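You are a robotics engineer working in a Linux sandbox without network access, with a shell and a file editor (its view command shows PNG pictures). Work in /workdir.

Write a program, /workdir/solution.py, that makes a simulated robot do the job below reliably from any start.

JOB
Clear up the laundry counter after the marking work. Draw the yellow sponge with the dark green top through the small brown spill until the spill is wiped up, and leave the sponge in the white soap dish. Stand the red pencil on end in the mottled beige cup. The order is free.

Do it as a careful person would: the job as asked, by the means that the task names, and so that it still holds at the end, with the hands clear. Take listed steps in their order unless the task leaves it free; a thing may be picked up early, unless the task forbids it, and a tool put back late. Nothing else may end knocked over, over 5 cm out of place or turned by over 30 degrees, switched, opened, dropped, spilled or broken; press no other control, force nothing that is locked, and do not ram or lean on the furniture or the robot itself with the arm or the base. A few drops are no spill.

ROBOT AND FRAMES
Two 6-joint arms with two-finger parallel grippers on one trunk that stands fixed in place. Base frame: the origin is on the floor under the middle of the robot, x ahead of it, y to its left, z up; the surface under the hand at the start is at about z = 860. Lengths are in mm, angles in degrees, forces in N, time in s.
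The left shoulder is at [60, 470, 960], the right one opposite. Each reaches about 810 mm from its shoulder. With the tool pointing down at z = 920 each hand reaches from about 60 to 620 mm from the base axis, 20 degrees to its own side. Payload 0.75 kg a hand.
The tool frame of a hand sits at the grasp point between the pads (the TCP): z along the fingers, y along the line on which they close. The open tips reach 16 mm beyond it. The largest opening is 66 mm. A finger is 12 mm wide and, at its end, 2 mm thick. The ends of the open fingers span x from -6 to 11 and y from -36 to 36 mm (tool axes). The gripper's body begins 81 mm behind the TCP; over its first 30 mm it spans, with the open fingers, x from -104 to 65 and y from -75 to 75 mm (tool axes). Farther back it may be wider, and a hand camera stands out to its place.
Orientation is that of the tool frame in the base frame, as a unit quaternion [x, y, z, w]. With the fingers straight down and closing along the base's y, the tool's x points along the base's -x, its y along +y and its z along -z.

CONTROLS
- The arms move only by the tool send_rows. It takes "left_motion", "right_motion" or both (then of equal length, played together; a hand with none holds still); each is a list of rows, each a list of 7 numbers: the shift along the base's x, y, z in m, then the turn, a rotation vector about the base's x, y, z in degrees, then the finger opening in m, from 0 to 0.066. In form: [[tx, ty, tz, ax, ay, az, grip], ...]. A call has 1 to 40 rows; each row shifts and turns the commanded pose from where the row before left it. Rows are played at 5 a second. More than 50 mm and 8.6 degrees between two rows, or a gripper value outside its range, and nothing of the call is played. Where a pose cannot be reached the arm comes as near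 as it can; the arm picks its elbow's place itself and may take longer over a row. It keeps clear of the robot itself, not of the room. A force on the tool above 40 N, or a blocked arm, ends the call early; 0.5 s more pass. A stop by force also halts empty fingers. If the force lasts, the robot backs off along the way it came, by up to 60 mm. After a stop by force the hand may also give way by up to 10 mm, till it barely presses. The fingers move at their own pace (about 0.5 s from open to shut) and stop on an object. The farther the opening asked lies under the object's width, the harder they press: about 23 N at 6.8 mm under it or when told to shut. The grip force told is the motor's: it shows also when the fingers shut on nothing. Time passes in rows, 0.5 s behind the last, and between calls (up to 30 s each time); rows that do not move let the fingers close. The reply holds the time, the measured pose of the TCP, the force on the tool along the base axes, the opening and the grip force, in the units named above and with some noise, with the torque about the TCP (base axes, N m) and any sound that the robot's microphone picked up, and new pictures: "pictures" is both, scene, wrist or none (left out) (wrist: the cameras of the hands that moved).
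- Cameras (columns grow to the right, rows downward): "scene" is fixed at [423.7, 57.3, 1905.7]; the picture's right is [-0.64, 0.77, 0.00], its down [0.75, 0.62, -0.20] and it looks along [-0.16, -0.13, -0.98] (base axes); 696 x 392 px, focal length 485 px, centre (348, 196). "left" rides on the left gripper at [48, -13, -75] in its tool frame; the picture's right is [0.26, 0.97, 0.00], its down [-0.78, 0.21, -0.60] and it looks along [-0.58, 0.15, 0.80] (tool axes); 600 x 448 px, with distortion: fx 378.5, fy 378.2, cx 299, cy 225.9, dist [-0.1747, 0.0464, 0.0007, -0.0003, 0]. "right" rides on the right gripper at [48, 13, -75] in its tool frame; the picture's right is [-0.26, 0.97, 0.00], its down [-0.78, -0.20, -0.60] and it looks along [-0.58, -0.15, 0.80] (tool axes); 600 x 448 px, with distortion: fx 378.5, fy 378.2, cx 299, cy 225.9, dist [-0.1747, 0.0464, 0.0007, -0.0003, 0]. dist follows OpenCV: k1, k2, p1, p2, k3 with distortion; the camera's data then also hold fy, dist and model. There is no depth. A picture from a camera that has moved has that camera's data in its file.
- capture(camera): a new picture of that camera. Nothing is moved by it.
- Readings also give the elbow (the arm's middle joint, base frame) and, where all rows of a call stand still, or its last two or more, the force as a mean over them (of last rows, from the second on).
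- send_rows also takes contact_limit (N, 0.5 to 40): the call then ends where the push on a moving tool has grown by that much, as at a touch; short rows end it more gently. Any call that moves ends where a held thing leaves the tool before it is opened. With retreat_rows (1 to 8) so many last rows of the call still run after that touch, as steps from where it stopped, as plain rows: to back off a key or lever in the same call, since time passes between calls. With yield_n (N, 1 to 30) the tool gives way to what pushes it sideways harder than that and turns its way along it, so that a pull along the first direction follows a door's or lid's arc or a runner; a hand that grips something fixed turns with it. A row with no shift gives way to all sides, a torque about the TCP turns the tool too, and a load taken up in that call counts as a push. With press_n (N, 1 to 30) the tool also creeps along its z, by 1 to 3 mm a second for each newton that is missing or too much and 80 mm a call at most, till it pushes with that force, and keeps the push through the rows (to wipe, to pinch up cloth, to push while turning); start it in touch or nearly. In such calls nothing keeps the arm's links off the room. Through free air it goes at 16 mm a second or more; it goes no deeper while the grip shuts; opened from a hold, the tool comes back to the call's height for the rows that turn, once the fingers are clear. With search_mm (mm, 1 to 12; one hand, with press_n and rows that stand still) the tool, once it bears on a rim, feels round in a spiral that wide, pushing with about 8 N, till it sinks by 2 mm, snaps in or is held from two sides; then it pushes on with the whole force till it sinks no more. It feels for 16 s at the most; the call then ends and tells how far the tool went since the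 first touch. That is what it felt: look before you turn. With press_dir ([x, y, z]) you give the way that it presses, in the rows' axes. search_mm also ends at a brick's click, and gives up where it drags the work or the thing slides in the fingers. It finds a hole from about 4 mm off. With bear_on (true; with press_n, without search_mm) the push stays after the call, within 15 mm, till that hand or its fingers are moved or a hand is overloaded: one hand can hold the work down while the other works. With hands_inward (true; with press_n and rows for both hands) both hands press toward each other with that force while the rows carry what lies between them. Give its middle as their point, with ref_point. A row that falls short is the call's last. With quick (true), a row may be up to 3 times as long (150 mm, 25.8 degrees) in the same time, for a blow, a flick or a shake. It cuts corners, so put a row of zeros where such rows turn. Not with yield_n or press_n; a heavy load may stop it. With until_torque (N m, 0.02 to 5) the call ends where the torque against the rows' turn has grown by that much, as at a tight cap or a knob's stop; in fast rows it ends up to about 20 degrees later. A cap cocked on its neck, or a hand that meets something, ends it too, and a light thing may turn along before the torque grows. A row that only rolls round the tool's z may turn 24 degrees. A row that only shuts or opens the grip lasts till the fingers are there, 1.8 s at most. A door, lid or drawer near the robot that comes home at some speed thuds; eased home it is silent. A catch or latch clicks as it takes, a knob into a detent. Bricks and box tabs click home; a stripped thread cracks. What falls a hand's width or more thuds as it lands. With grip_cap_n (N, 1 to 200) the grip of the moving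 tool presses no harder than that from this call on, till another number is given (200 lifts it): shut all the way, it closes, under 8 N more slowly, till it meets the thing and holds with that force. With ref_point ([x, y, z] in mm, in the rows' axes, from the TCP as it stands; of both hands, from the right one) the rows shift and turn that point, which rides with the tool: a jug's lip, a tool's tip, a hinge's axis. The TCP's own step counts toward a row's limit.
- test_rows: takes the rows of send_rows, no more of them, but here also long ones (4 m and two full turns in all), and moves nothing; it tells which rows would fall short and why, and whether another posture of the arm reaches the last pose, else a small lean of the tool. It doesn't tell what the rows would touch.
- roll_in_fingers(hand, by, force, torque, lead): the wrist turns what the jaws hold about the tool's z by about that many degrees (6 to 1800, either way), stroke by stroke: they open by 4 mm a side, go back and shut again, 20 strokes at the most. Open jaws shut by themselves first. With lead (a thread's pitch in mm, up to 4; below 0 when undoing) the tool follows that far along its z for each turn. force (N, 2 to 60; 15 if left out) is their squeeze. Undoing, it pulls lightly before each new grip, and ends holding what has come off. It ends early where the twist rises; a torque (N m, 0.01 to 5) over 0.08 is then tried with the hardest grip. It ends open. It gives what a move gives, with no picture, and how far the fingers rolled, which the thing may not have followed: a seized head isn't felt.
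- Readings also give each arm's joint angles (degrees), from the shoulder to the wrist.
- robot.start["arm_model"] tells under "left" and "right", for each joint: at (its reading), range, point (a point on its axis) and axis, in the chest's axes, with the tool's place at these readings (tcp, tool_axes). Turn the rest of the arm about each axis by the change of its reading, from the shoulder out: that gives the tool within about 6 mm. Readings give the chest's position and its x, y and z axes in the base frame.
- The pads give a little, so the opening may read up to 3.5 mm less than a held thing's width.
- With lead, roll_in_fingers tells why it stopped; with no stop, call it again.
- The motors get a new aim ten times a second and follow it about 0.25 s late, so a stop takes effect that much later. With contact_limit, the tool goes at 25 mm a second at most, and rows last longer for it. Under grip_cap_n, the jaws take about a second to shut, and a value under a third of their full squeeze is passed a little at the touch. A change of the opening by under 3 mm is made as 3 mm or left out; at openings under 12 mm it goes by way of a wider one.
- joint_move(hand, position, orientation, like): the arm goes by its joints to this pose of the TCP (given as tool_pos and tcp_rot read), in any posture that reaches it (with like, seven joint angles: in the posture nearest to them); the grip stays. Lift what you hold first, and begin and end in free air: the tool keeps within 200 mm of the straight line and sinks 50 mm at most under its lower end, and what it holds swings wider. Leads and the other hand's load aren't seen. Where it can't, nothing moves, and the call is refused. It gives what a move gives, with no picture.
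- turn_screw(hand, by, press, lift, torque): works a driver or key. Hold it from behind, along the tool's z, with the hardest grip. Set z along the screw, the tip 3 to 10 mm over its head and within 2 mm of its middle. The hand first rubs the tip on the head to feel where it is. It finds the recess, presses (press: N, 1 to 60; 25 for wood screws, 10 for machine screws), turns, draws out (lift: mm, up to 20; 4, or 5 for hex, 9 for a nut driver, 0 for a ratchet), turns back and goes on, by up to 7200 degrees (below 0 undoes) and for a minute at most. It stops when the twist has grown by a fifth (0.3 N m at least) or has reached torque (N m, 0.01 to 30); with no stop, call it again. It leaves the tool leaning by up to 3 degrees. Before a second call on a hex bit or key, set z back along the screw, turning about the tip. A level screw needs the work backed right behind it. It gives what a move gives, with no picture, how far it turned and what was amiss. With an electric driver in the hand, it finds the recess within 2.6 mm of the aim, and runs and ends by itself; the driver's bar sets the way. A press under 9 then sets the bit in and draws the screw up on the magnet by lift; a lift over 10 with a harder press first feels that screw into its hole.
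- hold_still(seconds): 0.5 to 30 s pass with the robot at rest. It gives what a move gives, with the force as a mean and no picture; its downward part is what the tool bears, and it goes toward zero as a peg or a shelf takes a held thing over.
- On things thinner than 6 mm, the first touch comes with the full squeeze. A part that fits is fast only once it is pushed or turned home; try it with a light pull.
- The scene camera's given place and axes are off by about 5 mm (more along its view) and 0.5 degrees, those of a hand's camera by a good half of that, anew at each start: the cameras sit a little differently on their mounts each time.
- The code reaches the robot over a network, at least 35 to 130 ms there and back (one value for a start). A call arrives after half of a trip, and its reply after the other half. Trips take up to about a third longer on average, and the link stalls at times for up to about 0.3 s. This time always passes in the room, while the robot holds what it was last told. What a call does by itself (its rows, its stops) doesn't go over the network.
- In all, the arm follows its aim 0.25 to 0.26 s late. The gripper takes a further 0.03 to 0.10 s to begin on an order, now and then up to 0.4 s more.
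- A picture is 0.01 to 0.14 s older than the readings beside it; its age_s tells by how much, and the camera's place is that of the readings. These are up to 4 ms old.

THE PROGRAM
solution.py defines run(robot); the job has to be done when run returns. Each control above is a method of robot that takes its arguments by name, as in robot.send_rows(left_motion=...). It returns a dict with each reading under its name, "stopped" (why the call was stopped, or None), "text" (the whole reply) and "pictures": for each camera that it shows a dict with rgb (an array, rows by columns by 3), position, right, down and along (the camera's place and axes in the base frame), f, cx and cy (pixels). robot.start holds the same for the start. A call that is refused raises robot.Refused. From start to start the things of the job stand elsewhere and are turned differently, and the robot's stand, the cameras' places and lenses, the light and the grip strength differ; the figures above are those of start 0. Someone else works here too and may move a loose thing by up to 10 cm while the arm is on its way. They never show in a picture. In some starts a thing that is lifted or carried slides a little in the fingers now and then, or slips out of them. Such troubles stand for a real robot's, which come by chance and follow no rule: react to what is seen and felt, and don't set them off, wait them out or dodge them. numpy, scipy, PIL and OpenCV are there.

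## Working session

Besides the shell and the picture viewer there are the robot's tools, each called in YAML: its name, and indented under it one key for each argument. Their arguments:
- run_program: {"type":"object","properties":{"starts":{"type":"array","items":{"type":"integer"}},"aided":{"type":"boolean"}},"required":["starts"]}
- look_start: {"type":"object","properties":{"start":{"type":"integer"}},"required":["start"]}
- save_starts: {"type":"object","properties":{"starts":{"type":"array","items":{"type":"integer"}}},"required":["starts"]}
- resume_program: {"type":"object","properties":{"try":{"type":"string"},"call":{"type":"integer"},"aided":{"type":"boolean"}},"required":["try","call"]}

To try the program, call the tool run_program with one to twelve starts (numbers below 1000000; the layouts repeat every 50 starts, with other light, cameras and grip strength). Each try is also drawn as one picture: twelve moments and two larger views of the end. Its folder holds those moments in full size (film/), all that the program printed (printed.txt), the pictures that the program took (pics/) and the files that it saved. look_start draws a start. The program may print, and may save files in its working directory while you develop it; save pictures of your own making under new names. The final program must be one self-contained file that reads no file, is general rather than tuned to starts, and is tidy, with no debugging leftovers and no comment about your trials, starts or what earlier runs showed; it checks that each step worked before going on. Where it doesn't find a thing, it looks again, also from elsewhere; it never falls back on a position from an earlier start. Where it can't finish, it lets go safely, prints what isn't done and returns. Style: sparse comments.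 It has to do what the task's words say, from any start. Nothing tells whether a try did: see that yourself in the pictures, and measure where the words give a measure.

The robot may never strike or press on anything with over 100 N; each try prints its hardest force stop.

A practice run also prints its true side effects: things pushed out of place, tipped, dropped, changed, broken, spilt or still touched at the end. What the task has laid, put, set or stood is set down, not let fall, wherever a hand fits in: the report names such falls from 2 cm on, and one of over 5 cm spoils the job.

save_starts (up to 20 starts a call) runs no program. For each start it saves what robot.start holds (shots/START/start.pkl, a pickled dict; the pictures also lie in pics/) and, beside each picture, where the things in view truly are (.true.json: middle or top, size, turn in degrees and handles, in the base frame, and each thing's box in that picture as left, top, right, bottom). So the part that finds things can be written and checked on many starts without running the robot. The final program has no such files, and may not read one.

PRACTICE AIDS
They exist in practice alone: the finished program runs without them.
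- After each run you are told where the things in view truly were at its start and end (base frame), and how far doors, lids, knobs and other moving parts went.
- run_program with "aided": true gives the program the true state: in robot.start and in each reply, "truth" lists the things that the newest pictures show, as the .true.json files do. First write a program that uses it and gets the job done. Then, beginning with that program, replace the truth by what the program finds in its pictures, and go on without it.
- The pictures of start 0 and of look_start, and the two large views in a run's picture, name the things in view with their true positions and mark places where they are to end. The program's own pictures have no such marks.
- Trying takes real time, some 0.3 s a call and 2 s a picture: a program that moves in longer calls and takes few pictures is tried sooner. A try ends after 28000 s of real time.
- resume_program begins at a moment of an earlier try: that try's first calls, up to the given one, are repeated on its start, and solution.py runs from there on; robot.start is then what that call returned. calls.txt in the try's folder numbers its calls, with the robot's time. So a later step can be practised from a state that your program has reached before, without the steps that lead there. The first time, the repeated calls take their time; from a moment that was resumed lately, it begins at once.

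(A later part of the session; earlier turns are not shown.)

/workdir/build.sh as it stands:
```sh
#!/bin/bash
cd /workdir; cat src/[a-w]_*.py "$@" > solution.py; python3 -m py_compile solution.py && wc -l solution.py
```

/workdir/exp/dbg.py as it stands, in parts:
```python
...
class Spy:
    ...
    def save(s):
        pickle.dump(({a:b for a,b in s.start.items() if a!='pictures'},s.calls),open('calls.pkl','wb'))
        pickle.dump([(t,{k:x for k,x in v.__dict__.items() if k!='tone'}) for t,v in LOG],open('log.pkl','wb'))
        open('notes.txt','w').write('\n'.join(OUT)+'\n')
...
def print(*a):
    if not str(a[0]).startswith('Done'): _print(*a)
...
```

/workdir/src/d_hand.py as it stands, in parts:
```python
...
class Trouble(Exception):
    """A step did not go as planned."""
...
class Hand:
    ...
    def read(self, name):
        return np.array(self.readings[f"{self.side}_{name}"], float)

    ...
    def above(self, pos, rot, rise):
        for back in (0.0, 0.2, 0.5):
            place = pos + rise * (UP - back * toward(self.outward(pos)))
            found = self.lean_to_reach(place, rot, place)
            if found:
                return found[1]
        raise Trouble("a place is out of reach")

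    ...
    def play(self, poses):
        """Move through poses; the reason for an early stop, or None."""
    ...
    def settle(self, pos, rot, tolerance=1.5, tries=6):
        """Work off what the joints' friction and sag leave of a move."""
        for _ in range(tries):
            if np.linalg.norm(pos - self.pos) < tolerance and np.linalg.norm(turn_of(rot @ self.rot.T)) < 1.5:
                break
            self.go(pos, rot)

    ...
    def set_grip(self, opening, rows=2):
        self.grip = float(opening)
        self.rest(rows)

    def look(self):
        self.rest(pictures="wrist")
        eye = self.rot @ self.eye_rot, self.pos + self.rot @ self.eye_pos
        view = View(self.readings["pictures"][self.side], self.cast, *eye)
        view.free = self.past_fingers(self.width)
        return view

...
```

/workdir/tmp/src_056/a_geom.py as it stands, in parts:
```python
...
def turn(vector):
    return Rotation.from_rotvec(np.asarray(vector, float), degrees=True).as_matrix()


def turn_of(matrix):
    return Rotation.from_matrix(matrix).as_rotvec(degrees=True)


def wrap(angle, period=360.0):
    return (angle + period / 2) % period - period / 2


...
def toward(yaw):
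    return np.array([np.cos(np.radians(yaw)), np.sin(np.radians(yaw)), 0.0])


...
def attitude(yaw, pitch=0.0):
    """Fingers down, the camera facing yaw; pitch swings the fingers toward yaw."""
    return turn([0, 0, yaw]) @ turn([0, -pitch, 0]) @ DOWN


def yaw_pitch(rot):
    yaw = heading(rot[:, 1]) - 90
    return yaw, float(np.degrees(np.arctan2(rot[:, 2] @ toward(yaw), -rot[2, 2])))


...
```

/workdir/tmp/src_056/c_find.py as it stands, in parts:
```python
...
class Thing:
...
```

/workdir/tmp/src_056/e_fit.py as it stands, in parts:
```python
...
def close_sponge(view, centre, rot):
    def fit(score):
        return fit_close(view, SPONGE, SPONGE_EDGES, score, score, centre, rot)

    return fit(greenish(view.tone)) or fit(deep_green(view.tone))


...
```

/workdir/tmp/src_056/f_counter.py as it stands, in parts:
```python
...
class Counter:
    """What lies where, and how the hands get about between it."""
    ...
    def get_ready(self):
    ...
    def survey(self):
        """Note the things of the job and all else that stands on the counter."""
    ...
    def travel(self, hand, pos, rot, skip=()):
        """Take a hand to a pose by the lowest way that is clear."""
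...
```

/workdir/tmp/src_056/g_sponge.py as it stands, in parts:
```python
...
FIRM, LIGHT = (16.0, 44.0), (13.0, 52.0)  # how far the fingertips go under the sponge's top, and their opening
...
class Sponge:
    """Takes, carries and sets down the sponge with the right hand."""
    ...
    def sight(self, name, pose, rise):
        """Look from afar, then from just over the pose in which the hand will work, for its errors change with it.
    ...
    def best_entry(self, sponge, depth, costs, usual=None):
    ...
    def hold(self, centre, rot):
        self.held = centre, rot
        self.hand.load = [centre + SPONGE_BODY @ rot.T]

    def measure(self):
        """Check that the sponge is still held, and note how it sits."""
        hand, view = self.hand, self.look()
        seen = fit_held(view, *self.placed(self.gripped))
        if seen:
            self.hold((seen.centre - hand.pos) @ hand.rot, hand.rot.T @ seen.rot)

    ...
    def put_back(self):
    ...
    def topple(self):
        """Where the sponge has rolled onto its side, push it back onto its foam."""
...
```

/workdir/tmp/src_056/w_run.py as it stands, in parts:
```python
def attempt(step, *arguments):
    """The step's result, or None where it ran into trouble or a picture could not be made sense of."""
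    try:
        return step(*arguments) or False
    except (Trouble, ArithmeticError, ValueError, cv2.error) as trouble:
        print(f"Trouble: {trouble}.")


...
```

```bash
cd /workdir && cat > exp/e29.py <<'E'


def probe(hand,sponge,tag,side):
    v=hand.look(); c,r=at(sponge.xy,SPONGE_TOP),turn([0,0,sponge.yaw]); yaw=yaw_pitch(hand.rot)[0]
    if abs(wrap(sponge.yaw-yaw))>90: r=r@turn([0,0,180])
    if tag=='end': c=c-side*PUSH*toward(yaw+90)
    def tips(c,r): return np.array([(hand.pos+hand.rot@(FINGERTIP+[0,s*33,0])-c)@r*[1,side,1] for s in(side,-side)])
    b=tips(c,r); c0,r0=c,r
    for k in range(2):
        t=close_sponge(v,c,r)
        if not t: print(tag,'none'); return
        c,r=t.centre,t.rot
    print(' ',tag,'plan',b[0],'seen',*tips(c,r),'turn',turn_of(r0.T@r)*[side,1,side],round(t.score,2))
def take(self, depth, squeeze, costs, level=None):
        hand = self.hand
        sponge = self.sight("sponge", lambda guess, yaw: self.best_entry(guess, depth, costs, yaw)[-1], depth + 22)[0]
        poses = self.best_entry(sponge, depth, costs, yaw_pitch(hand.rot)[0])
        side=-np.sign(poses[0][1][2,1]); print('take',np.round(yaw_pitch(poses[-1][1])),side,depth)
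        self.counter.travel(hand, *poses[0], ("sponge",))
        hand.settle(*poses[0], tolerance=2)
        probe(hand,sponge,'top',side)
        hand.go(*poses[1], step=10)
        hand.settle(*poses[1], tolerance=2)
        probe(hand,sponge,'low',side)
        hand.play(poses[2:])
        hand.settle(*poses[-1], tries=2)
        probe(hand,sponge,'end',side)
        hand.set_grip(squeeze, 3)
        top, (yaw, pitch) = at(poses[-1][0] + poses[-1][1] @ FINGERTIP, SPONGE_TOP), yaw_pitch(hand.rot)
        self.gripped = (top - DRAG * toward(yaw) - hand.pos) @ hand.rot * [1, 0, 1], attitude(0, pitch).T
        self.hold(*self.gripped)
        self.taken_from, self.level = Thing(top, yaw), level or (hand.tilt, hand.lift)
        self.counter.things["sponge"] = None
        hand.go(*hand.above(hand.pos, hand.rot, 28))
        self.measure()
        print('  held',(self.held[0]-self.gripped[0])@self.gripped[1],hand.read('gripper_force'))
        return sponge
Sponge.take=take
def run(robot):
    robot=Spy(robot)
    try:
        C=Counter(robot); C.get_ready(); S=Sponge(C)
        for grip,p in((FIRM,32),(LIGHT,40)):
            C.survey()
            def cycle(): S.topple(); S.take(*grip,{k:abs(k-p)*2. for k in PITCHES}); S.put_back()
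            if attempt(cycle) is None: attempt(S.recover)
    finally: robot.save()
E
./build.sh exp/dbg.py exp/e29.py
```

```text
2042 solution.py
```

run_program:
  starts: [100,42,53,73,47,80,123,72]

```text
start 100: the program ran to its end; ended at 83 s after 59 calls; force stops 0; side effects: bath sponge was laid on the spill, not wiped over it; picture: runs/058_start100/film.png
truly, at the start (base frame, mm): sponge middle [322.0, -251.0, 876.0]; soap dish middle [605.0, -240.0, 868.0], turned 112.0 degrees; eye pencil middle [315.0, 38.0, 864.0], turned 175.0 degrees; brush cup middle [364.0, 184.0, 905.0], turned 58.0 degrees; mixing cup middle [420.0, 500.0, 903.0], turned -90.0 degrees; ultrasonic cleaner lid middle [608.0, 260.0, 984.0], turned to -0.0 degrees (shut 0.0, open 105.0); sensor soap dispenser middle [566.0, 660.0, 947.0], turned -90.0 degrees; ultrasonic cleaner start button middle [521.0, 220.0, 909.0], slid to -0.0 (shut 0.0, open 4.0); sensor soap dispenser switch middle [600.0, 619.0, 875.0], turned to -11.0 degrees (shut -11.0, open 11.0); ultrasonic cleaner middle [592.0, 260.0, 920.0], turned -90.0 degrees; glass cleaner spray bottle middle [759.0, 502.0, 1005.0], turned -70.0 degrees
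truly, at the end (base frame, mm): sponge middle [325.0, -274.0, 876.0]; soap dish middle [605.0, -240.0, 868.0], turned 112.0 degrees; eye pencil middle [315.0, 38.0, 864.0], turned 175.0 degrees; brush cup middle [364.0, 184.0, 905.0], turned 58.0 degrees; green wiping cloth middle [412.0, -522.0, 863.0], its own corners [[313.0, -418.0, 863.0], [307.0, -616.0, 863.0], [506.0, -622.0, 864.0], [512.0, -425.0, 865.0]], 100% lying open; mixing cup middle [420.0, 500.0, 903.0], turned -90.0 degrees; hand vacuum middle [750.0, -309.0, 936.0], turned -90.0 degrees; battery charger middle [650.0, 0.0, 875.0], turned -90.0 degrees; ultrasonic cleaner start button middle [521.0, 220.0, 909.0], slid to -0.0 (shut 0.0, open 4.0); battery charger spring contact middle [689.0, -32.0, 886.0], slid to -0.0 (shut 0.0, open 4.0)
truly, parts that move: ultrasonic cleaner lid turns from 0 (shut) to 105 (open) degrees: -0 at the start, -0 to -0 on the way, -0 at the end; ultrasonic cleaner start button slides from 0 (shut) to 4 (open) mm: -0 at the start, -0 to -0 on the way, -0 at the end; sensor soap dispenser switch turns from -11 (shut) to 11 (open) degrees: -11 at the start, -11 to -11 on the way, -11 at the end; battery charger spring contact slides from 0 (shut) to 4 (open) mm: -0 at the start, -0 to -0 on the way, -0 at the end; cleaning cupboard right door turns from 0 (shut) to 100 (open) degrees: 0 at the start, 0 to 0 on the way, 0 at the end; hand vacuum power button slides from 0 (shut) to 2 (open) mm: -0 at the start, -0 to -0 on the way, -0 at the end
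take [22. 32.] 1.0 16.0
  top plan [ 1.  43.  12.6] seen [-4.4 46.3  8.2] [ -3.  -16.6  28.1] turn [-1.  -1.1 -1. ] 0.99
  low plan [ -1.3  41.9 -10. ] seen [ -5.3  45.2 -15.4] [ -4.2 -18.    3.8] turn [-1.  -2.1 -0.6] 0.92
  end plan [ -1.8  34.1 -18. ] seen [ -4.2  33.6 -18.3] [ -1.7 -32.3 -19.5] turn [-1.1 -1.1 -2. ] 0.84
  held [ 5.  -0.1 -1.2] 5.2
take [22. 40.] 1.0 13.0
  top plan [ 0.1 42.7 14. ] seen [-6.6 44.2  7.5] [ -5.1 -18.5  28.4] turn [-0.  -0.4 -1.2] 0.98
  low plan [  0.1  41.3 -10.6] seen [ -6.4  42.9 -19.9] [ -4.7 -19.3   2.2] turn [ 1.6 -1.1 -1.3] 0.93
  end plan [  0.3  32.  -15.4] seen [ -5.7  33.2 -19.2] [ -4.6 -32.8 -20. ] turn [-0.8  0.4 -1.3] 0.68
  held [ 9.5 -0.6  2.3] 4.1

start 42: the program ran to its end; ended at 89 s after 60 calls; force stops 0; side effects: bath sponge was laid on the spill, not wiped over it; picture: runs/058_start42/film.png
truly, at the start (base frame, mm): sponge middle [358.0, -49.0, 876.0]; soap dish middle [404.0, -282.0, 868.0], turned -176.0 degrees; eye pencil middle [460.0, 97.0, 864.0], turned -89.0 degrees; brush cup middle [506.0, 162.0, 905.0], turned -24.0 degrees; ultrasonic cleaner start button middle [521.0, 270.0, 909.0], slid to -0.0 (shut 0.0, open 4.0); ultrasonic cleaner lid middle [608.0, 310.0, 984.0], turned to -0.0 degrees (shut 0.0, open 105.0)
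truly, at the end (base frame, mm): sponge middle [336.0, -44.0, 876.0]; soap dish middle [404.0, -282.0, 868.0], turned -176.0 degrees; eye pencil middle [460.0, 97.0, 864.0], turned -89.0 degrees; brush cup middle [506.0, 162.0, 905.0], turned -24.0 degrees; mixing cup middle [420.0, 550.0, 903.0], turned -90.0 degrees; battery charger middle [650.0, 50.0, 875.0], turned -90.0 degrees; ultrasonic cleaner start button middle [521.0, 270.0, 909.0], slid to -0.0 (shut 0.0, open 4.0); ultrasonic cleaner lid middle [608.0, 310.0, 984.0], turned to -0.0 degrees (shut 0.0, open 105.0)
truly, parts that move: ultrasonic cleaner start button slides from 0 (shut) to 4 (open) mm: -0 at the start, -0 to -0 on the way, -0 at the end; ultrasonic cleaner lid turns from 0 (shut) to 105 (open) degrees: -0 at the start, -0 to -0 on the way, -0 at the end; towel warmer door turns from 0 (shut) to 110 (open) degrees: 0 at the start, 0 to 0 on the way, 0 at the end; battery charger spring contact slides from 0 (shut) to 4 (open) mm: -0 at the start, -0 to -0 on the way, -0 at the end
take [80. 32.] -1.0 16.0
  top plan [ 0.2 41.4 15. ] seen [-6.  39.4 12.2] [ -4.7 -23.   33.5] turn [ 0.8 -0.7 -0.2] 0.99
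  low plan [ -0.1  43.  -10.4] seen [ -6.5  39.4 -13.5] [ -6.5 -23.1   7.8] turn [ 0.9 -0.1  0.2] 0.99
  end plan [  0.   33.2 -14.9] seen [ -4.7  31.2 -14.8] [ -2.1 -34.8 -13.9] turn [ 0.8  0.8 -2.5] 0.78
  held [ 6.8 -0.5 -6.5] 4.0
take [80. 40.] -1.0 13.0
  top plan [ 0.2 42.6 14.7] seen [-6.1 42.  11.6] [ -4.6 -20.5  32.9] turn [ 0.1 -1.6 -0.6] 0.99
  low plan [ -0.9  42.  -10.9] seen [ -7.4  40.1 -13.5] [ -6.9 -22.7   6.9] turn [ 0.3 -1.  -0.3] 0.9
  end plan [ -0.3  33.7 -11.6] seen [ -3.4  30.6 -18.7] [ -1.9 -34.9 -10.1] turn [ 7.7  2.  -1.4] 0.64
Trouble: the sponge left the fingers.

start 53: the program ran to its end; ended at 89 s after 54 calls; force stops 0; side effects: bath sponge was laid on the spill, not wiped over it; picture: runs/058_start53/film.png
truly, at the start (base frame, mm): sponge middle [391.0, -100.0, 876.0]; soap dish middle [529.0, -221.0, 868.0], turned -105.0 degrees; eye pencil middle [490.0, 125.0, 864.0], turned -97.0 degrees; brush cup middle [394.0, 211.0, 905.0], turned 16.0 degrees; ultrasonic cleaner start button middle [521.0, 320.0, 909.0], slid to -0.0 (shut 0.0, open 4.0); ultrasonic cleaner lid middle [608.0, 360.0, 984.0], turned to -0.0 degrees (shut 0.0, open 105.0); ultrasonic cleaner middle [592.0, 360.0, 920.0], turned -90.0 degrees; green wiping cloth middle [412.0, -422.0, 863.0], its own corners [[313.0, -318.0, 863.0], [307.0, -516.0, 863.0], [506.0, -522.0, 864.0], [512.0, -325.0, 865.0]], 100% lying open; battery charger middle [650.0, 100.0, 875.0], turned -90.0 degrees
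truly, at the end (base frame, mm): sponge middle [404.0, -83.0, 876.0]; soap dish middle [529.0, -221.0, 868.0], turned -105.0 degrees; eye pencil middle [490.0, 125.0, 864.0], turned -97.0 degrees; brush cup middle [394.0, 211.0, 905.0], turned 16.0 degrees; battery charger middle [650.0, 100.0, 875.0], turned -90.0 degrees; mixing cup middle [420.0, 600.0, 903.0], turned -90.0 degrees; green wiping cloth middle [412.0, -422.0, 863.0], its own corners [[313.0, -318.0, 863.0], [307.0, -516.0, 863.0], [506.0, -522.0, 864.0], [512.0, -325.0, 865.0]], 100% lying open; hand vacuum middle [750.0, -209.0, 936.0], turned -90.0 degrees; ultrasonic cleaner start button middle [521.0, 320.0, 909.0], slid to -0.0 (shut 0.0, open 4.0); hand vacuum power button middle [750.0, -289.0, 1012.0], slid to -0.0 (shut 0.0, open 2.0); ultrasonic cleaner lid middle [608.0, 360.0, 984.0], turned to -0.0 degrees (shut 0.0, open 105.0)
truly, parts that move: ultrasonic cleaner start button slides from 0 (shut) to 4 (open) mm: -0 at the start, -0 to -0 on the way, -0 at the end; ultrasonic cleaner lid turns from 0 (shut) to 105 (open) degrees: -0 at the start, -0 to -0 on the way, -0 at the end; towel warmer door turns from 0 (shut) to 110 (open) degrees: 0 at the start, 0 to 0 on the way, 0 at the end; hand vacuum power button slides from 0 (shut) to 2 (open) mm: -0 at the start, -0 to -0 on the way, -0 at the end; cleaning cupboard right door turns from 0 (shut) to 100 (open) degrees: 0 at the start, 0 to 0 on the way, 0 at the end
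take [-230.   32.] 1.0 16.0
  top plan [ 0.3 42.7 13.3] seen [ 0.7 44.  13.8] [  0.8 -18.7  34.4] turn [-0.3 -0.3 -0.1] 0.99
  low plan [-0.  43.  -7.5] seen [ 0.6 44.6 -7.4] [  0.9 -18.3  12.6] turn [-0.2 -0.3 -0.3] 0.99
  end plan [ -0.   32.8 -16. ] seen [  1.7  32.4 -21.8] [  3.1 -33.3 -16.1] turn [ 5.1 -0.7 -1.4] 0.75
  held [-0.2  0.3  1.3] 5.9
take [-231.   40.] 1.0 13.0
  top plan [ 0.4 43.5 12.4] seen [ 0.6 45.  12.2] [  0.4 -18.   32.1] turn [-0.3 -0.3 -0.2] 1.0
  low plan [-1.2 41.1 -9. ] seen [-0.2 42.6 -9.6] [ -0.  -20.2  10.8] turn [-0.2 -0.2 -0.3] 0.98
  end plan [ -0.3  32.  -11.1] seen [  1.3  32.7 -13.3] [  1.4 -33.2 -11.5] turn [ 1.5 -0.5  0. ] 0.89
  held [0.2 0.7 0.8] 2.9

start 73: the program ran to its end; ended at 87 s after 56 calls; force stops 0; side effects: bath sponge was laid on the spill, not wiped over it; picture: runs/058_start73/film.png
truly, at the start (base frame, mm): sponge middle [404.0, -159.0, 876.0]; soap dish middle [541.0, -176.0, 868.0], turned -92.0 degrees; eye pencil middle [329.0, 156.0, 864.0], turned 124.0 degrees; brush cup middle [385.0, 288.0, 905.0], turned 140.0 degrees; ultrasonic cleaner start button middle [521.0, 370.0, 909.0], slid to -0.0 (shut 0.0, open 4.0); ultrasonic cleaner lid middle [608.0, 410.0, 984.0], turned to -0.0 degrees (shut 0.0, open 105.0); green wiping cloth middle [412.0, -372.0, 863.0], its own corners [[313.0, -268.0, 863.0], [307.0, -466.0, 863.0], [506.0, -472.0, 864.0], [512.0, -275.0, 865.0]], 100% lying open; ultrasonic cleaner middle [592.0, 410.0, 920.0], turned -90.0 degrees; battery charger middle [650.0, 150.0, 875.0], turned -90.0 degrees
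truly, at the end (base frame, mm): sponge middle [418.0, -181.0, 876.0]; soap dish middle [541.0, -176.0, 868.0], turned -92.0 degrees; eye pencil middle [329.0, 156.0, 864.0], turned 124.0 degrees; brush cup middle [385.0, 288.0, 905.0], turned 140.0 degrees; green wiping cloth middle [412.0, -372.0, 863.0], its own corners [[313.0, -268.0, 863.0], [307.0, -466.0, 863.0], [506.0, -472.0, 864.0], [512.0, -275.0, 865.0]], 100% lying open; hand vacuum middle [750.0, -159.0, 936.0], turned -90.0 degrees; hand vacuum power button middle [750.0, -239.0, 1012.0], slid to -0.0 (shut 0.0, open 2.0); mixing cup middle [420.0, 650.0, 903.0], turned -90.0 degrees; ultrasonic cleaner start button middle [521.0, 370.0, 909.0], slid to -0.0 (shut 0.0, open 4.0); battery charger spring contact middle [689.0, 118.0, 886.0], slid to -0.0 (shut 0.0, open 4.0); battery charger middle [650.0, 150.0, 875.0], turned -90.0 degrees; ultrasonic cleaner lid middle [608.0, 410.0, 984.0], turned to -0.0 degrees (shut 0.0, open 105.0); ultrasonic cleaner middle [592.0, 410.0, 920.0], turned -90.0 degrees
truly, parts that move: ultrasonic cleaner start button slides from 0 (shut) to 4 (open) mm: -0 at the start, -0 to -0 on the way, -0 at the end; ultrasonic cleaner lid turns from 0 (shut) to 105 (open) degrees: -0 at the start, -0 to -0 on the way, -0 at the end; towel warmer door turns from 0 (shut) to 110 (open) degrees: 0 at the start, 0 to 0 on the way, 0 at the end; hand vacuum power button slides from 0 (shut) to 2 (open) mm: -0 at the start, -0 to -0 on the way, -0 at the end; battery charger spring contact slides from 0 (shut) to 4 (open) mm: -0 at the start, -0 to -0 on the way, -0 at the end; cleaning cupboard right door turns from 0 (shut) to 100 (open) degrees: 0 at the start, 0 to 0 on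 the way, 0 at the end
take [27. 32.] 1.0 16.0
  top plan [ 0.2 42.8 13.8] seen [ 0.5 42.2 13.7] [  0.9 -20.6  34. ] turn [-0.4 -1.2  0.1] 0.99
  low plan [ -0.7  41.3 -11.6] seen [ -0.7  40.6 -12.7] [ -0.7 -22.2   7.5] turn [ 0.1 -0.9  0.1] 0.95
  end plan [ -1.2  33.8 -16.8] seen [  0.4  32.6 -17.4] [  1.  -33.4 -17.6] turn [-0.2 -0.6 -0.6] 0.86
  held [ 0.8 -0.2 -3.7] 5.6
take [25. 40.] 1.0 13.0
  top plan [ 1.4 42.  14.2] seen [ 1.8 41.9 13.8] [  1.6 -20.7  34.7] turn [ 0.1 -1.   0.3] 1.0
  low plan [ -0.2  42.3 -10.1] seen [ -0.7  41.8 -10.7] [ -0.5 -20.9   9.7] turn [ 0.1 -0.5  0. ] 0.95
  end plan [ -0.1  32.7 -14.1] seen [  0.7  32.4 -15. ] [  3.2 -33.5 -13.2] turn [ 1.4 -0.2 -2.2] 0.84
  held [-0.6  0.5 -3.1] 2.9

start 47: the program ran to its end; ended at 126 s after 75 calls; force stops 0; side effects: bath sponge tipped; bath sponge was laid on the spill, not wiped over it; picture: runs/058_start47/film.png
truly, at the start (base frame, mm): sponge middle [320.0, -144.0, 876.0]; soap dish middle [380.0, -282.0, 868.0], turned -30.0 degrees; eye pencil middle [342.0, -48.0, 864.0], turned -91.0 degrees; brush cup middle [383.0, 173.0, 905.0], turned 2.0 degrees; ultrasonic cleaner start button middle [521.0, 270.0, 909.0], slid to -0.0 (shut 0.0, open 4.0); green wiping cloth middle [412.0, -472.0, 863.0], its own corners [[313.0, -368.0, 863.0], [307.0, -566.0, 863.0], [506.0, -572.0, 864.0], [512.0, -375.0, 865.0]], 100% lying open; ultrasonic cleaner lid middle [608.0, 310.0, 984.0], turned to -0.0 degrees (shut 0.0, open 105.0); battery charger middle [650.0, 50.0, 875.0], turned -90.0 degrees
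truly, at the end (base frame, mm): sponge middle [386.0, -166.0, 876.0]; soap dish middle [380.0, -282.0, 868.0], turned -30.0 degrees; eye pencil middle [342.0, -48.0, 864.0], turned -91.0 degrees; brush cup middle [383.0, 173.0, 905.0], turned 2.0 degrees; mixing cup middle [420.0, 550.0, 903.0], turned -90.0 degrees; green wiping cloth middle [412.0, -472.0, 863.0], its own corners [[313.0, -368.0, 863.0], [307.0, -566.0, 863.0], [506.0, -572.0, 864.0], [512.0, -375.0, 865.0]], 100% lying open; ultrasonic cleaner start button middle [521.0, 270.0, 909.0], slid to -0.0 (shut 0.0, open 4.0); towel warmer door middle [577.0, -711.0, 1059.0], turned to 0.0 degrees (shut 0.0, open 110.0); ultrasonic cleaner lid middle [608.0, 310.0, 984.0], turned to -0.0 degrees (shut 0.0, open 105.0)
truly, parts that move: ultrasonic cleaner start button slides from 0 (shut) to 4 (open) mm: -0 at the start, -0 to -0 on the way, -0 at the end; ultrasonic cleaner lid turns from 0 (shut) to 105 (open) degrees: -0 at the start, -0 to -0 on the way, -0 at the end; towel warmer door turns from 0 (shut) to 110 (open) degrees: 0 at the start, 0 to 0 on the way, 0 at the end; battery charger spring contact slides from 0 (shut) to 4 (open) mm: -0 at the start, -0 to -0 on the way, -0 at the end; hand vacuum power button slides from 0 (shut) to 2 (open) mm: -0 at the start, -0 to -0 on the way, -0 at the end
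take [59. 32.] 1.0 16.0
  top plan [ 0.2 42.6 13.7] seen [-2.1 36.7 10.8] [ -2.7 -25.8  32.1] turn [ 0.7 -1.1  1.2] 1.0
  low plan [ -1.3  42.5 -10.2] seen [ -2.9  35.  -13.3] [ -3.6 -27.2   8.9] turn [ 1.2 -0.8  1.4] 0.91
  end plan [  0.1  31.9 -16.4] seen [  1.1  31.7 -33.4] [ -1.9 -31.6 -15.2] turn [16.   2.7  1.8] 0.73
  held [0. 0. 0.] 2.4
Trouble: the sponge is nowhere to be seen.

start 80: the program ran to its end; ended at 94 s after 62 calls; force stops 0; side effects: bath sponge was laid on the spill, not wiped over it; picture: runs/058_start80/film.png
truly, at the start (base frame, mm): sponge middle [363.0, -90.0, 876.0]; soap dish middle [469.0, -124.0, 868.0], turned -87.0 degrees; eye pencil middle [355.0, 58.0, 864.0], turned 28.0 degrees; brush cup middle [341.0, 249.0, 905.0], turned 2.0 degrees; green wiping cloth middle [412.0, -372.0, 863.0], its own corners [[313.0, -268.0, 863.0], [307.0, -466.0, 863.0], [506.0, -472.0, 864.0], [512.0, -275.0, 865.0]], 100% lying open
truly, at the end (base frame, mm): sponge middle [318.0, -79.0, 876.0]; soap dish middle [469.0, -124.0, 868.0], turned -87.0 degrees; eye pencil middle [355.0, 58.0, 864.0], turned 28.0 degrees; brush cup middle [341.0, 249.0, 905.0], turned 2.0 degrees; green wiping cloth middle [412.0, -372.0, 863.0], its own corners [[313.0, -268.0, 863.0], [307.0, -466.0, 863.0], [506.0, -472.0, 864.0], [512.0, -275.0, 865.0]], 100% lying open; mixing cup middle [420.0, 650.0, 903.0], turned -90.0 degrees; ultrasonic cleaner start button middle [521.0, 370.0, 909.0], slid to -0.0 (shut 0.0, open 4.0); ultrasonic cleaner lid middle [608.0, 410.0, 984.0], turned to -0.0 degrees (shut 0.0, open 105.0); battery charger middle [650.0, 150.0, 875.0], turned -90.0 degrees; ultrasonic cleaner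 middle [592.0, 410.0, 920.0], turned -90.0 degrees
truly, parts that move: ultrasonic cleaner lid turns from 0 (shut) to 105 (open) degrees: -0 at the start, -0 to -0 on the way, -0 at the end; ultrasonic cleaner start button slides from 0 (shut) to 4 (open) mm: -0 at the start, -0 to -0 on the way, -0 at the end; towel warmer door turns from 0 (shut) to 110 (open) degrees: 0 at the start, 0 to 0 on the way, 0 at the end; battery charger spring contact slides from 0 (shut) to 4 (open) mm: -0 at the start, -0 to -0 on the way, -0 at the end; cleaning cupboard right door turns from 0 (shut) to 100 (open) degrees: 0 at the start, 0 to 0 on the way, 0 at the end
take [64. 32.] -1.0 16.0
  top plan [ 0.2 43.  14.1] seen [-7.3 42.5  7.8] [ -5.8 -20.   29.1] turn [ 0.7 -1.4 -0.6] 1.0
  low plan [ -0.8  41.5 -10.3] seen [ -9.1  40.  -16.8] [ -8.1 -22.4   4.7] turn [ 0.7 -1.3 -0.4] 0.99
  end plan [  0.4  31.2 -17.8] seen [ -6.1  32.1 -19.4] [ -3.1 -33.8 -17.7] turn [ 1.2  0.5 -2.7] 0.91
  held [11.1  0.6 -4. ] 4.9
take [66. 40.] -1.0 13.0
  top plan [ 0.5 42.2 14.6] seen [-7.4 41.   8.2] [ -6.2 -21.3  29.8] turn [ 0.7 -1.7 -0.6] 1.0
  low plan [ -0.6  42.4 -10.3] seen [ -9.3  40.6 -16.6] [ -8.6 -21.9   4.4] turn [ 1.  -1.4 -0.3] 0.89
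  end plan [ -0.5  34.  -12.9] seen [ -1.5  29.  -20.9] [ -4.7 -35.6  -8.1] turn [11.2  5.4  2.6] 0.64
Trouble: the sponge left the fingers.

start 123: the program ran to its end; ended at 87 s after 59 calls; force stops 0; side effects: bath sponge was laid on the spill, not wiped over it; picture: runs/058_start123/film.png
truly, at the start (base frame, mm): sponge middle [404.0, -159.0, 876.0]; soap dish middle [541.0, -176.0, 868.0], turned -92.0 degrees; eye pencil middle [329.0, 156.0, 864.0], turned 124.0 degrees; brush cup middle [385.0, 288.0, 905.0], turned 140.0 degrees; ultrasonic cleaner start button middle [521.0, 370.0, 909.0], slid to -0.0 (shut 0.0, open 4.0); green wiping cloth middle [412.0, -372.0, 863.0], its own corners [[313.0, -268.0, 863.0], [307.0, -466.0, 863.0], [506.0, -472.0, 864.0], [512.0, -275.0, 865.0]], 100% lying open
truly, at the end (base frame, mm): sponge middle [420.0, -181.0, 876.0]; soap dish middle [541.0, -176.0, 868.0], turned -92.0 degrees; eye pencil middle [329.0, 156.0, 864.0], turned 124.0 degrees; brush cup middle [385.0, 288.0, 905.0], turned 140.0 degrees; green wiping cloth middle [412.0, -372.0, 863.0], its own corners [[313.0, -268.0, 863.0], [307.0, -466.0, 863.0], [506.0, -472.0, 864.0], [512.0, -275.0, 865.0]], 100% lying open; hand vacuum middle [750.0, -159.0, 936.0], turned -90.0 degrees; hand vacuum power button middle [750.0, -239.0, 1012.0], slid to -0.0 (shut 0.0, open 2.0); mixing cup middle [420.0, 650.0, 903.0], turned -90.0 degrees; ultrasonic cleaner start button middle [521.0, 370.0, 909.0], slid to -0.0 (shut 0.0, open 4.0); battery charger spring contact middle [689.0, 118.0, 886.0], slid to -0.0 (shut 0.0, open 4.0); battery charger middle [650.0, 150.0, 875.0], turned -90.0 degrees; ultrasonic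 cleaner lid middle [608.0, 410.0, 984.0], turned to -0.0 degrees (shut 0.0, open 105.0); ultrasonic cleaner middle [592.0, 410.0, 920.0], turned -90.0 degrees
truly, parts that move: ultrasonic cleaner start button slides from 0 (shut) to 4 (open) mm: -0 at the start, -0 to -0 on the way, -0 at the end; ultrasonic cleaner lid turns from 0 (shut) to 105 (open) degrees: -0 at the start, -0 to -0 on the way, -0 at the end; towel warmer door turns from 0 (shut) to 110 (open) degrees: 0 at the start, 0 to 0 on the way, 0 at the end; hand vacuum power button slides from 0 (shut) to 2 (open) mm: -0 at the start, -0 to -0 on the way, -0 at the end; battery charger spring contact slides from 0 (shut) to 4 (open) mm: -0 at the start, -0 to -0 on the way, -0 at the end; cleaning cupboard right door turns from 0 (shut) to 100 (open) degrees: 0 at the start, 0 to 0 on the way, 0 at the end
take [27. 32.] 1.0 16.0
  top plan [ 0.2 42.6 13.6] seen [ 0.2 42.  13.3] [  0.1 -21.   32.9] turn [-0.4 -1.  -0. ] 1.0
  low plan [ 0.4 42.6 -9.8] seen [  1.6  41.5 -11.2] [  2.2 -21.    9.7] turn [ 0.2 -1.   0.1] 0.96
  end plan [ -0.3  32.3 -16.9] seen [  0.1  31.  -17.7] [  1.8 -34.9 -17.4] turn [ 0.3 -0.6 -1.1] 0.87
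  held [ 1.2  0.5 -5. ] 4.8
take [25. 40.] 1.0 13.0
  top plan [ 0.3 42.5 14.7] seen [ 0.3 42.6 14.1] [  0.4 -20.2  34.3] turn [ 0.  -0.9  0.1] 1.0
  low plan [ 0.1 42.2 -9.7] seen [  1.5  41.6 -11.1] [  1.7 -21.    9.7] turn [ 0.5 -0.8  0.2] 0.99
  end plan [  1.4  32.9 -13.3] seen [  2.7  33.2 -13.8] [  3.7 -32.8 -13.4] turn [ 0.4 -0.4 -1. ] 0.79
  held [-0.4  0.8 -1.7] 3.0

start 72: the program ran to its end; ended at 91 s after 57 calls; force stops 0; side effects: bath sponge was laid on the spill, not wiped over it; picture: runs/058_start72/film.png
truly, at the start (base frame, mm): sponge middle [325.0, -98.0, 876.0]; soap dish middle [557.0, -127.0, 868.0], turned 105.0 degrees; eye pencil middle [376.0, 151.0, 864.0], turned -74.0 degrees; brush cup middle [378.0, 280.0, 905.0], turned 128.0 degrees; green wiping cloth middle [412.0, -372.0, 863.0], its own corners [[313.0, -268.0, 863.0], [307.0, -466.0, 863.0], [506.0, -472.0, 864.0], [512.0, -275.0, 865.0]], 100% lying open; ultrasonic cleaner start button middle [521.0, 370.0, 909.0], slid to -0.0 (shut 0.0, open 4.0)
truly, at the end (base frame, mm): sponge middle [357.0, -122.0, 876.0]; soap dish middle [557.0, -127.0, 868.0], turned 105.0 degrees; eye pencil middle [376.0, 151.0, 864.0], turned -74.0 degrees; brush cup middle [378.0, 280.0, 905.0], turned 128.0 degrees; green wiping cloth middle [412.0, -372.0, 863.0], its own corners [[313.0, -268.0, 863.0], [307.0, -466.0, 863.0], [506.0, -472.0, 864.0], [512.0, -275.0, 865.0]], 100% lying open; mixing cup middle [420.0, 650.0, 903.0], turned -90.0 degrees; ultrasonic cleaner start button middle [521.0, 370.0, 909.0], slid to -0.0 (shut 0.0, open 4.0); hand vacuum middle [750.0, -159.0, 936.0], turned -90.0 degrees; battery charger middle [650.0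, 150.0, 875.0], turned -90.0 degrees; battery charger spring contact middle [689.0, 118.0, 886.0], slid to -0.0 (shut 0.0, open 4.0); hand vacuum power button middle [750.0, -239.0, 1012.0], slid to -0.0 (shut 0.0, open 2.0); ultrasonic cleaner lid middle [608.0, 410.0, 984.0], turned to -0.0 degrees (shut 0.0, open 105.0); battery charger spring contact middle [689.0, 139.0, 886.0], slid to -0.0 (shut 0.0, open 4.0); battery charger spring contact middle [689.0, 160.0, 886.0], slid to -0.0 (shut 0.0, open 4.0); ultrasonic cleaner middle [592.0, 410.0, 920.0], turned -90.0 degrees
truly, parts that move: ultrasonic cleaner start button slides from 0 (shut) to 4 (open) mm: -0 at the start, -0 to -0 on the way, -0 at the end; ultrasonic cleaner lid turns from 0 (shut) to 105 (open) degrees: -0 at the start, -0 to -0 on the way, -0 at the end; towel warmer door turns from 0 (shut) to 110 (open) degrees: 0 at the start, 0 to 0 on the way, 0 at the end; battery charger spring contact slides from 0 (shut) to 4 (open) mm: -0 at the start, -0 to -0 on the way, -0 at the end; hand vacuum power button slides from 0 (shut) to 2 (open) mm: -0 at the start, -0 to -0 on the way, -0 at the end; cleaning cupboard right door turns from 0 (shut) to 100 (open) degrees: 0 at the start, 0 to 0 on the way, 0 at the end
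take [22. 32.] 1.0 16.0
  top plan [ 0.7 42.2 13.8] seen [-1.8 43.3 12.8] [ -1.7 -19.5  33. ] turn [-0.6  0.6 -0.4] 1.0
  low plan [  0.   40.8 -10.7] seen [ -0.5  41.9 -14.1] [ -0.2 -20.7   6.8] turn [ 0.4  0.2 -0.6] 0.92
  end plan [  0.2  31.6 -15.9] seen [  0.6  31.2 -17.1] [  1.  -34.8 -17.4] turn [-0.4 -0.6 -0.7] 0.8
  held [ 2.8  0.5 -3.3] 5.0
take [20. 40.] 1.0 13.0
  top plan [-0.  43.1 14.3] seen [-0.7 44.  12.1] [ -0.4 -18.6  33.1] turn [ 0.2  0.4 -0.2] 1.0
  low plan [  0.6  41.  -10. ] seen [  0.9  41.9 -12.9] [  0.8 -20.7   7.8] turn [ 0.2  0.  -0.2] 0.9
  end plan [ -0.4  32.8 -13. ] seen [  1.2  31.8 -14.6] [  3.1 -34.2 -15.4] turn [-0.5 -0.3 -1.7] 0.82
  held [ 0.5  0.1 -0.9] 3.0
```

```bash
cd /workdir && python3 - <<'E'
p='src/g_sponge.py'; s=open(p).read()
old="""        self.counter.travel(hand, *poses[0], ("sponge",))
        hand.settle(*poses[0], tolerance=2)
        hand.go(*poses[1], step=10)
"""
new="""        self.counter.travel(hand, *poses[0], ("sponge",))
        poses = self.aimed(poses, sponge)
        hand.settle(*poses[0], tolerance=2)
        hand.go(*poses[1], step=10)
"""
assert old in s; s=s.replace(old,new)
old="""    def take(self, depth"""
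new='''    def aimed(self, poses, sponge):
        """Rolled, the hand errs differently: correct an entry by a look from its start, less so as it unrolls."""
        expected = at(sponge.xy, SPONGE_TOP)
        seen = close_sponge(self.hand.look(), expected, turn([0, 0, sponge.yaw]))
        if not seen:
            return poses
        if np.linalg.norm(seen.centre - expected) > 18:
            raise Trouble("the sponge is not where it was")
        rolls = np.array([rot[2, 1] - poses[-1][1][2, 1] for _, rot in poses])
        return [(pos + share * (seen.centre - expected), rot) for share, (pos, rot) in zip(rolls / rolls[0], poses)]

    def take(self, depth'''
s=s.replace(old,new,1); open(p,'w').write(s)
p='exp/e29.py'; s=open(p).read()
s=s.replace("""        hand.settle(*poses[0], tolerance=2)
        probe(hand,sponge,'top',side)
""","""        old=poses; poses=self.aimed(poses,sponge); print('  aim',(poses[0][0]-old[0][0])@turn([0,0,yaw_pitch(hand.rot)[0]])*[1,side,1])
        hand.settle(*poses[0], tolerance=2)
""").replace("print(' ',tag,'plan',b[0],'seen',*tips(c,r),'turn',turn_of(r0.T@r)*[side,1,side],round(t.score,2))","print(' ',tag,*tips(c,r),turn_of(r0.T@r)*[side,1,side])")
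s=s.replace("((FIRM,32),(LIGHT,40))","((FIRM,32),(LIGHT,40),(LIGHT,32))")
open(p,'w').write(s)
E
./build.sh exp/dbg.py exp/e29.py; python3 m.py 4 0.6 "058_start47:[9,10,11,12,13,14,15,16]"; cat runs/058_start47/notes.txt | cut -c1-150 | head -32
```

```text
2054 solution.py
0 call 1 <module>/run/get_ready left [ 286.5   53.2 1137.6] [-0.  0.] 66.0 0.1
1 call 3 <module>/run/get_ready left [ 297.3  264.7 1140.1] [0. 0.] 66.0 0.2
2 call 5 <module>/run/get_ready left [ 227.9  471.2 1133.5] [-0.  0.] 66.0 0.1
3 call 6 <module>/run/get_ready right [ 279.4 -217.7 1163. ] [ 0. -0.] 66.0 0.0
4 call 8 <module>/run/get_ready right [ 293.6 -344.6 1149.5] [-0.  0.] 66.0 0.1
5 call 10 <module>/run/get_ready right [ 228.3 -472.2 1133.2] [-0.  0.] 66.0 0.1
6 call 11 scene
7 call 12 scene
8 call 14 sight/glance/vantage right [ 288.6 -205.5  969.9] [60. 12.] 66.0 0.0
     fit_sponge {'yaw': np.float64(58.57), 'score': np.float64(1.0), 'centre': array([ 325.5, -138.6,  891.2]), 'tilt': array([-0.7, -2.1, -0. ])}
9 call 16 cycle/take/sight right [ 331.1 -145.   930.5] [59. 32.] 66.0 0.0
     close_sponge shift [-0.3  5.2  0.8] [ 0.8 -0.4  0.5] 1.0
10 call 18 cycle/take/probe right [ 303.1 -128.2  932.9] [59. 33.] 66.0 0.1
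     close_sponge shift [3.3 6.1 2.5] [ 0.7 -1.1  1.2] 1.0
     close_sponge shift [-0.  0.  0.] [ 0. -0.  0.] 1.0
11 call 20 cycle/take/probe right [ 302.4 -129.3  909.1] [60. 33.] 66.0 0.0
     close_sponge shift [2.3 7.3 2.3] [ 1.2 -0.8  1.4] 0.91
     close_sponge shift [ 0.  0. -0.] [-0. -0. -0.] 0.91
12 call 23 cycle/take/probe right [ 328.4 -144.   893.5] [59. 32.] 66.0 0.1
     close_sponge shift [ 1.4 -7.6  7.1] [15.9  2.8  1.6] 0.72
     close_sponge shift [ 0.1 -0.2 -0. ] [ 0.2 -0.   0.2] 0.73
   !! 24 [] stopped in row 2 (right hand): the held thing left the tool; the commanded pose is now the measured one
13 call 26 take/measure/look right [ 328.1 -144.4  924.1] [59. 32.] 43.2 2.4
     fit_held None
14 call 32 cycle/put_back/let_go right [ 347.4 -145.9  930.3] [59. 31.] 66.0 0.0
15 call 34 scene
16 call 35 scene
17 call 37 sight/find/search right [ 269.2 -340.6 1059.2] [-0.  4.] 66.0 0.1
18 call 39 sight/find/search right [ 270.4 -198.7 1056.4] [-0.  4.] 66.0 0.1
19 call 41 sight/find/search right [ 270.6  -49.4 1054.9] [-0.  4.] 66.0 0.1
20 call 43 sight/find/search right [ 368.6  -29.3 1058.1] [ 1. 16.] 66.0 0.0
21 call 45 sight/find/search right [ 370.8 -159.5 1066.7] [-0. 13.] 66.0 0.1
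```

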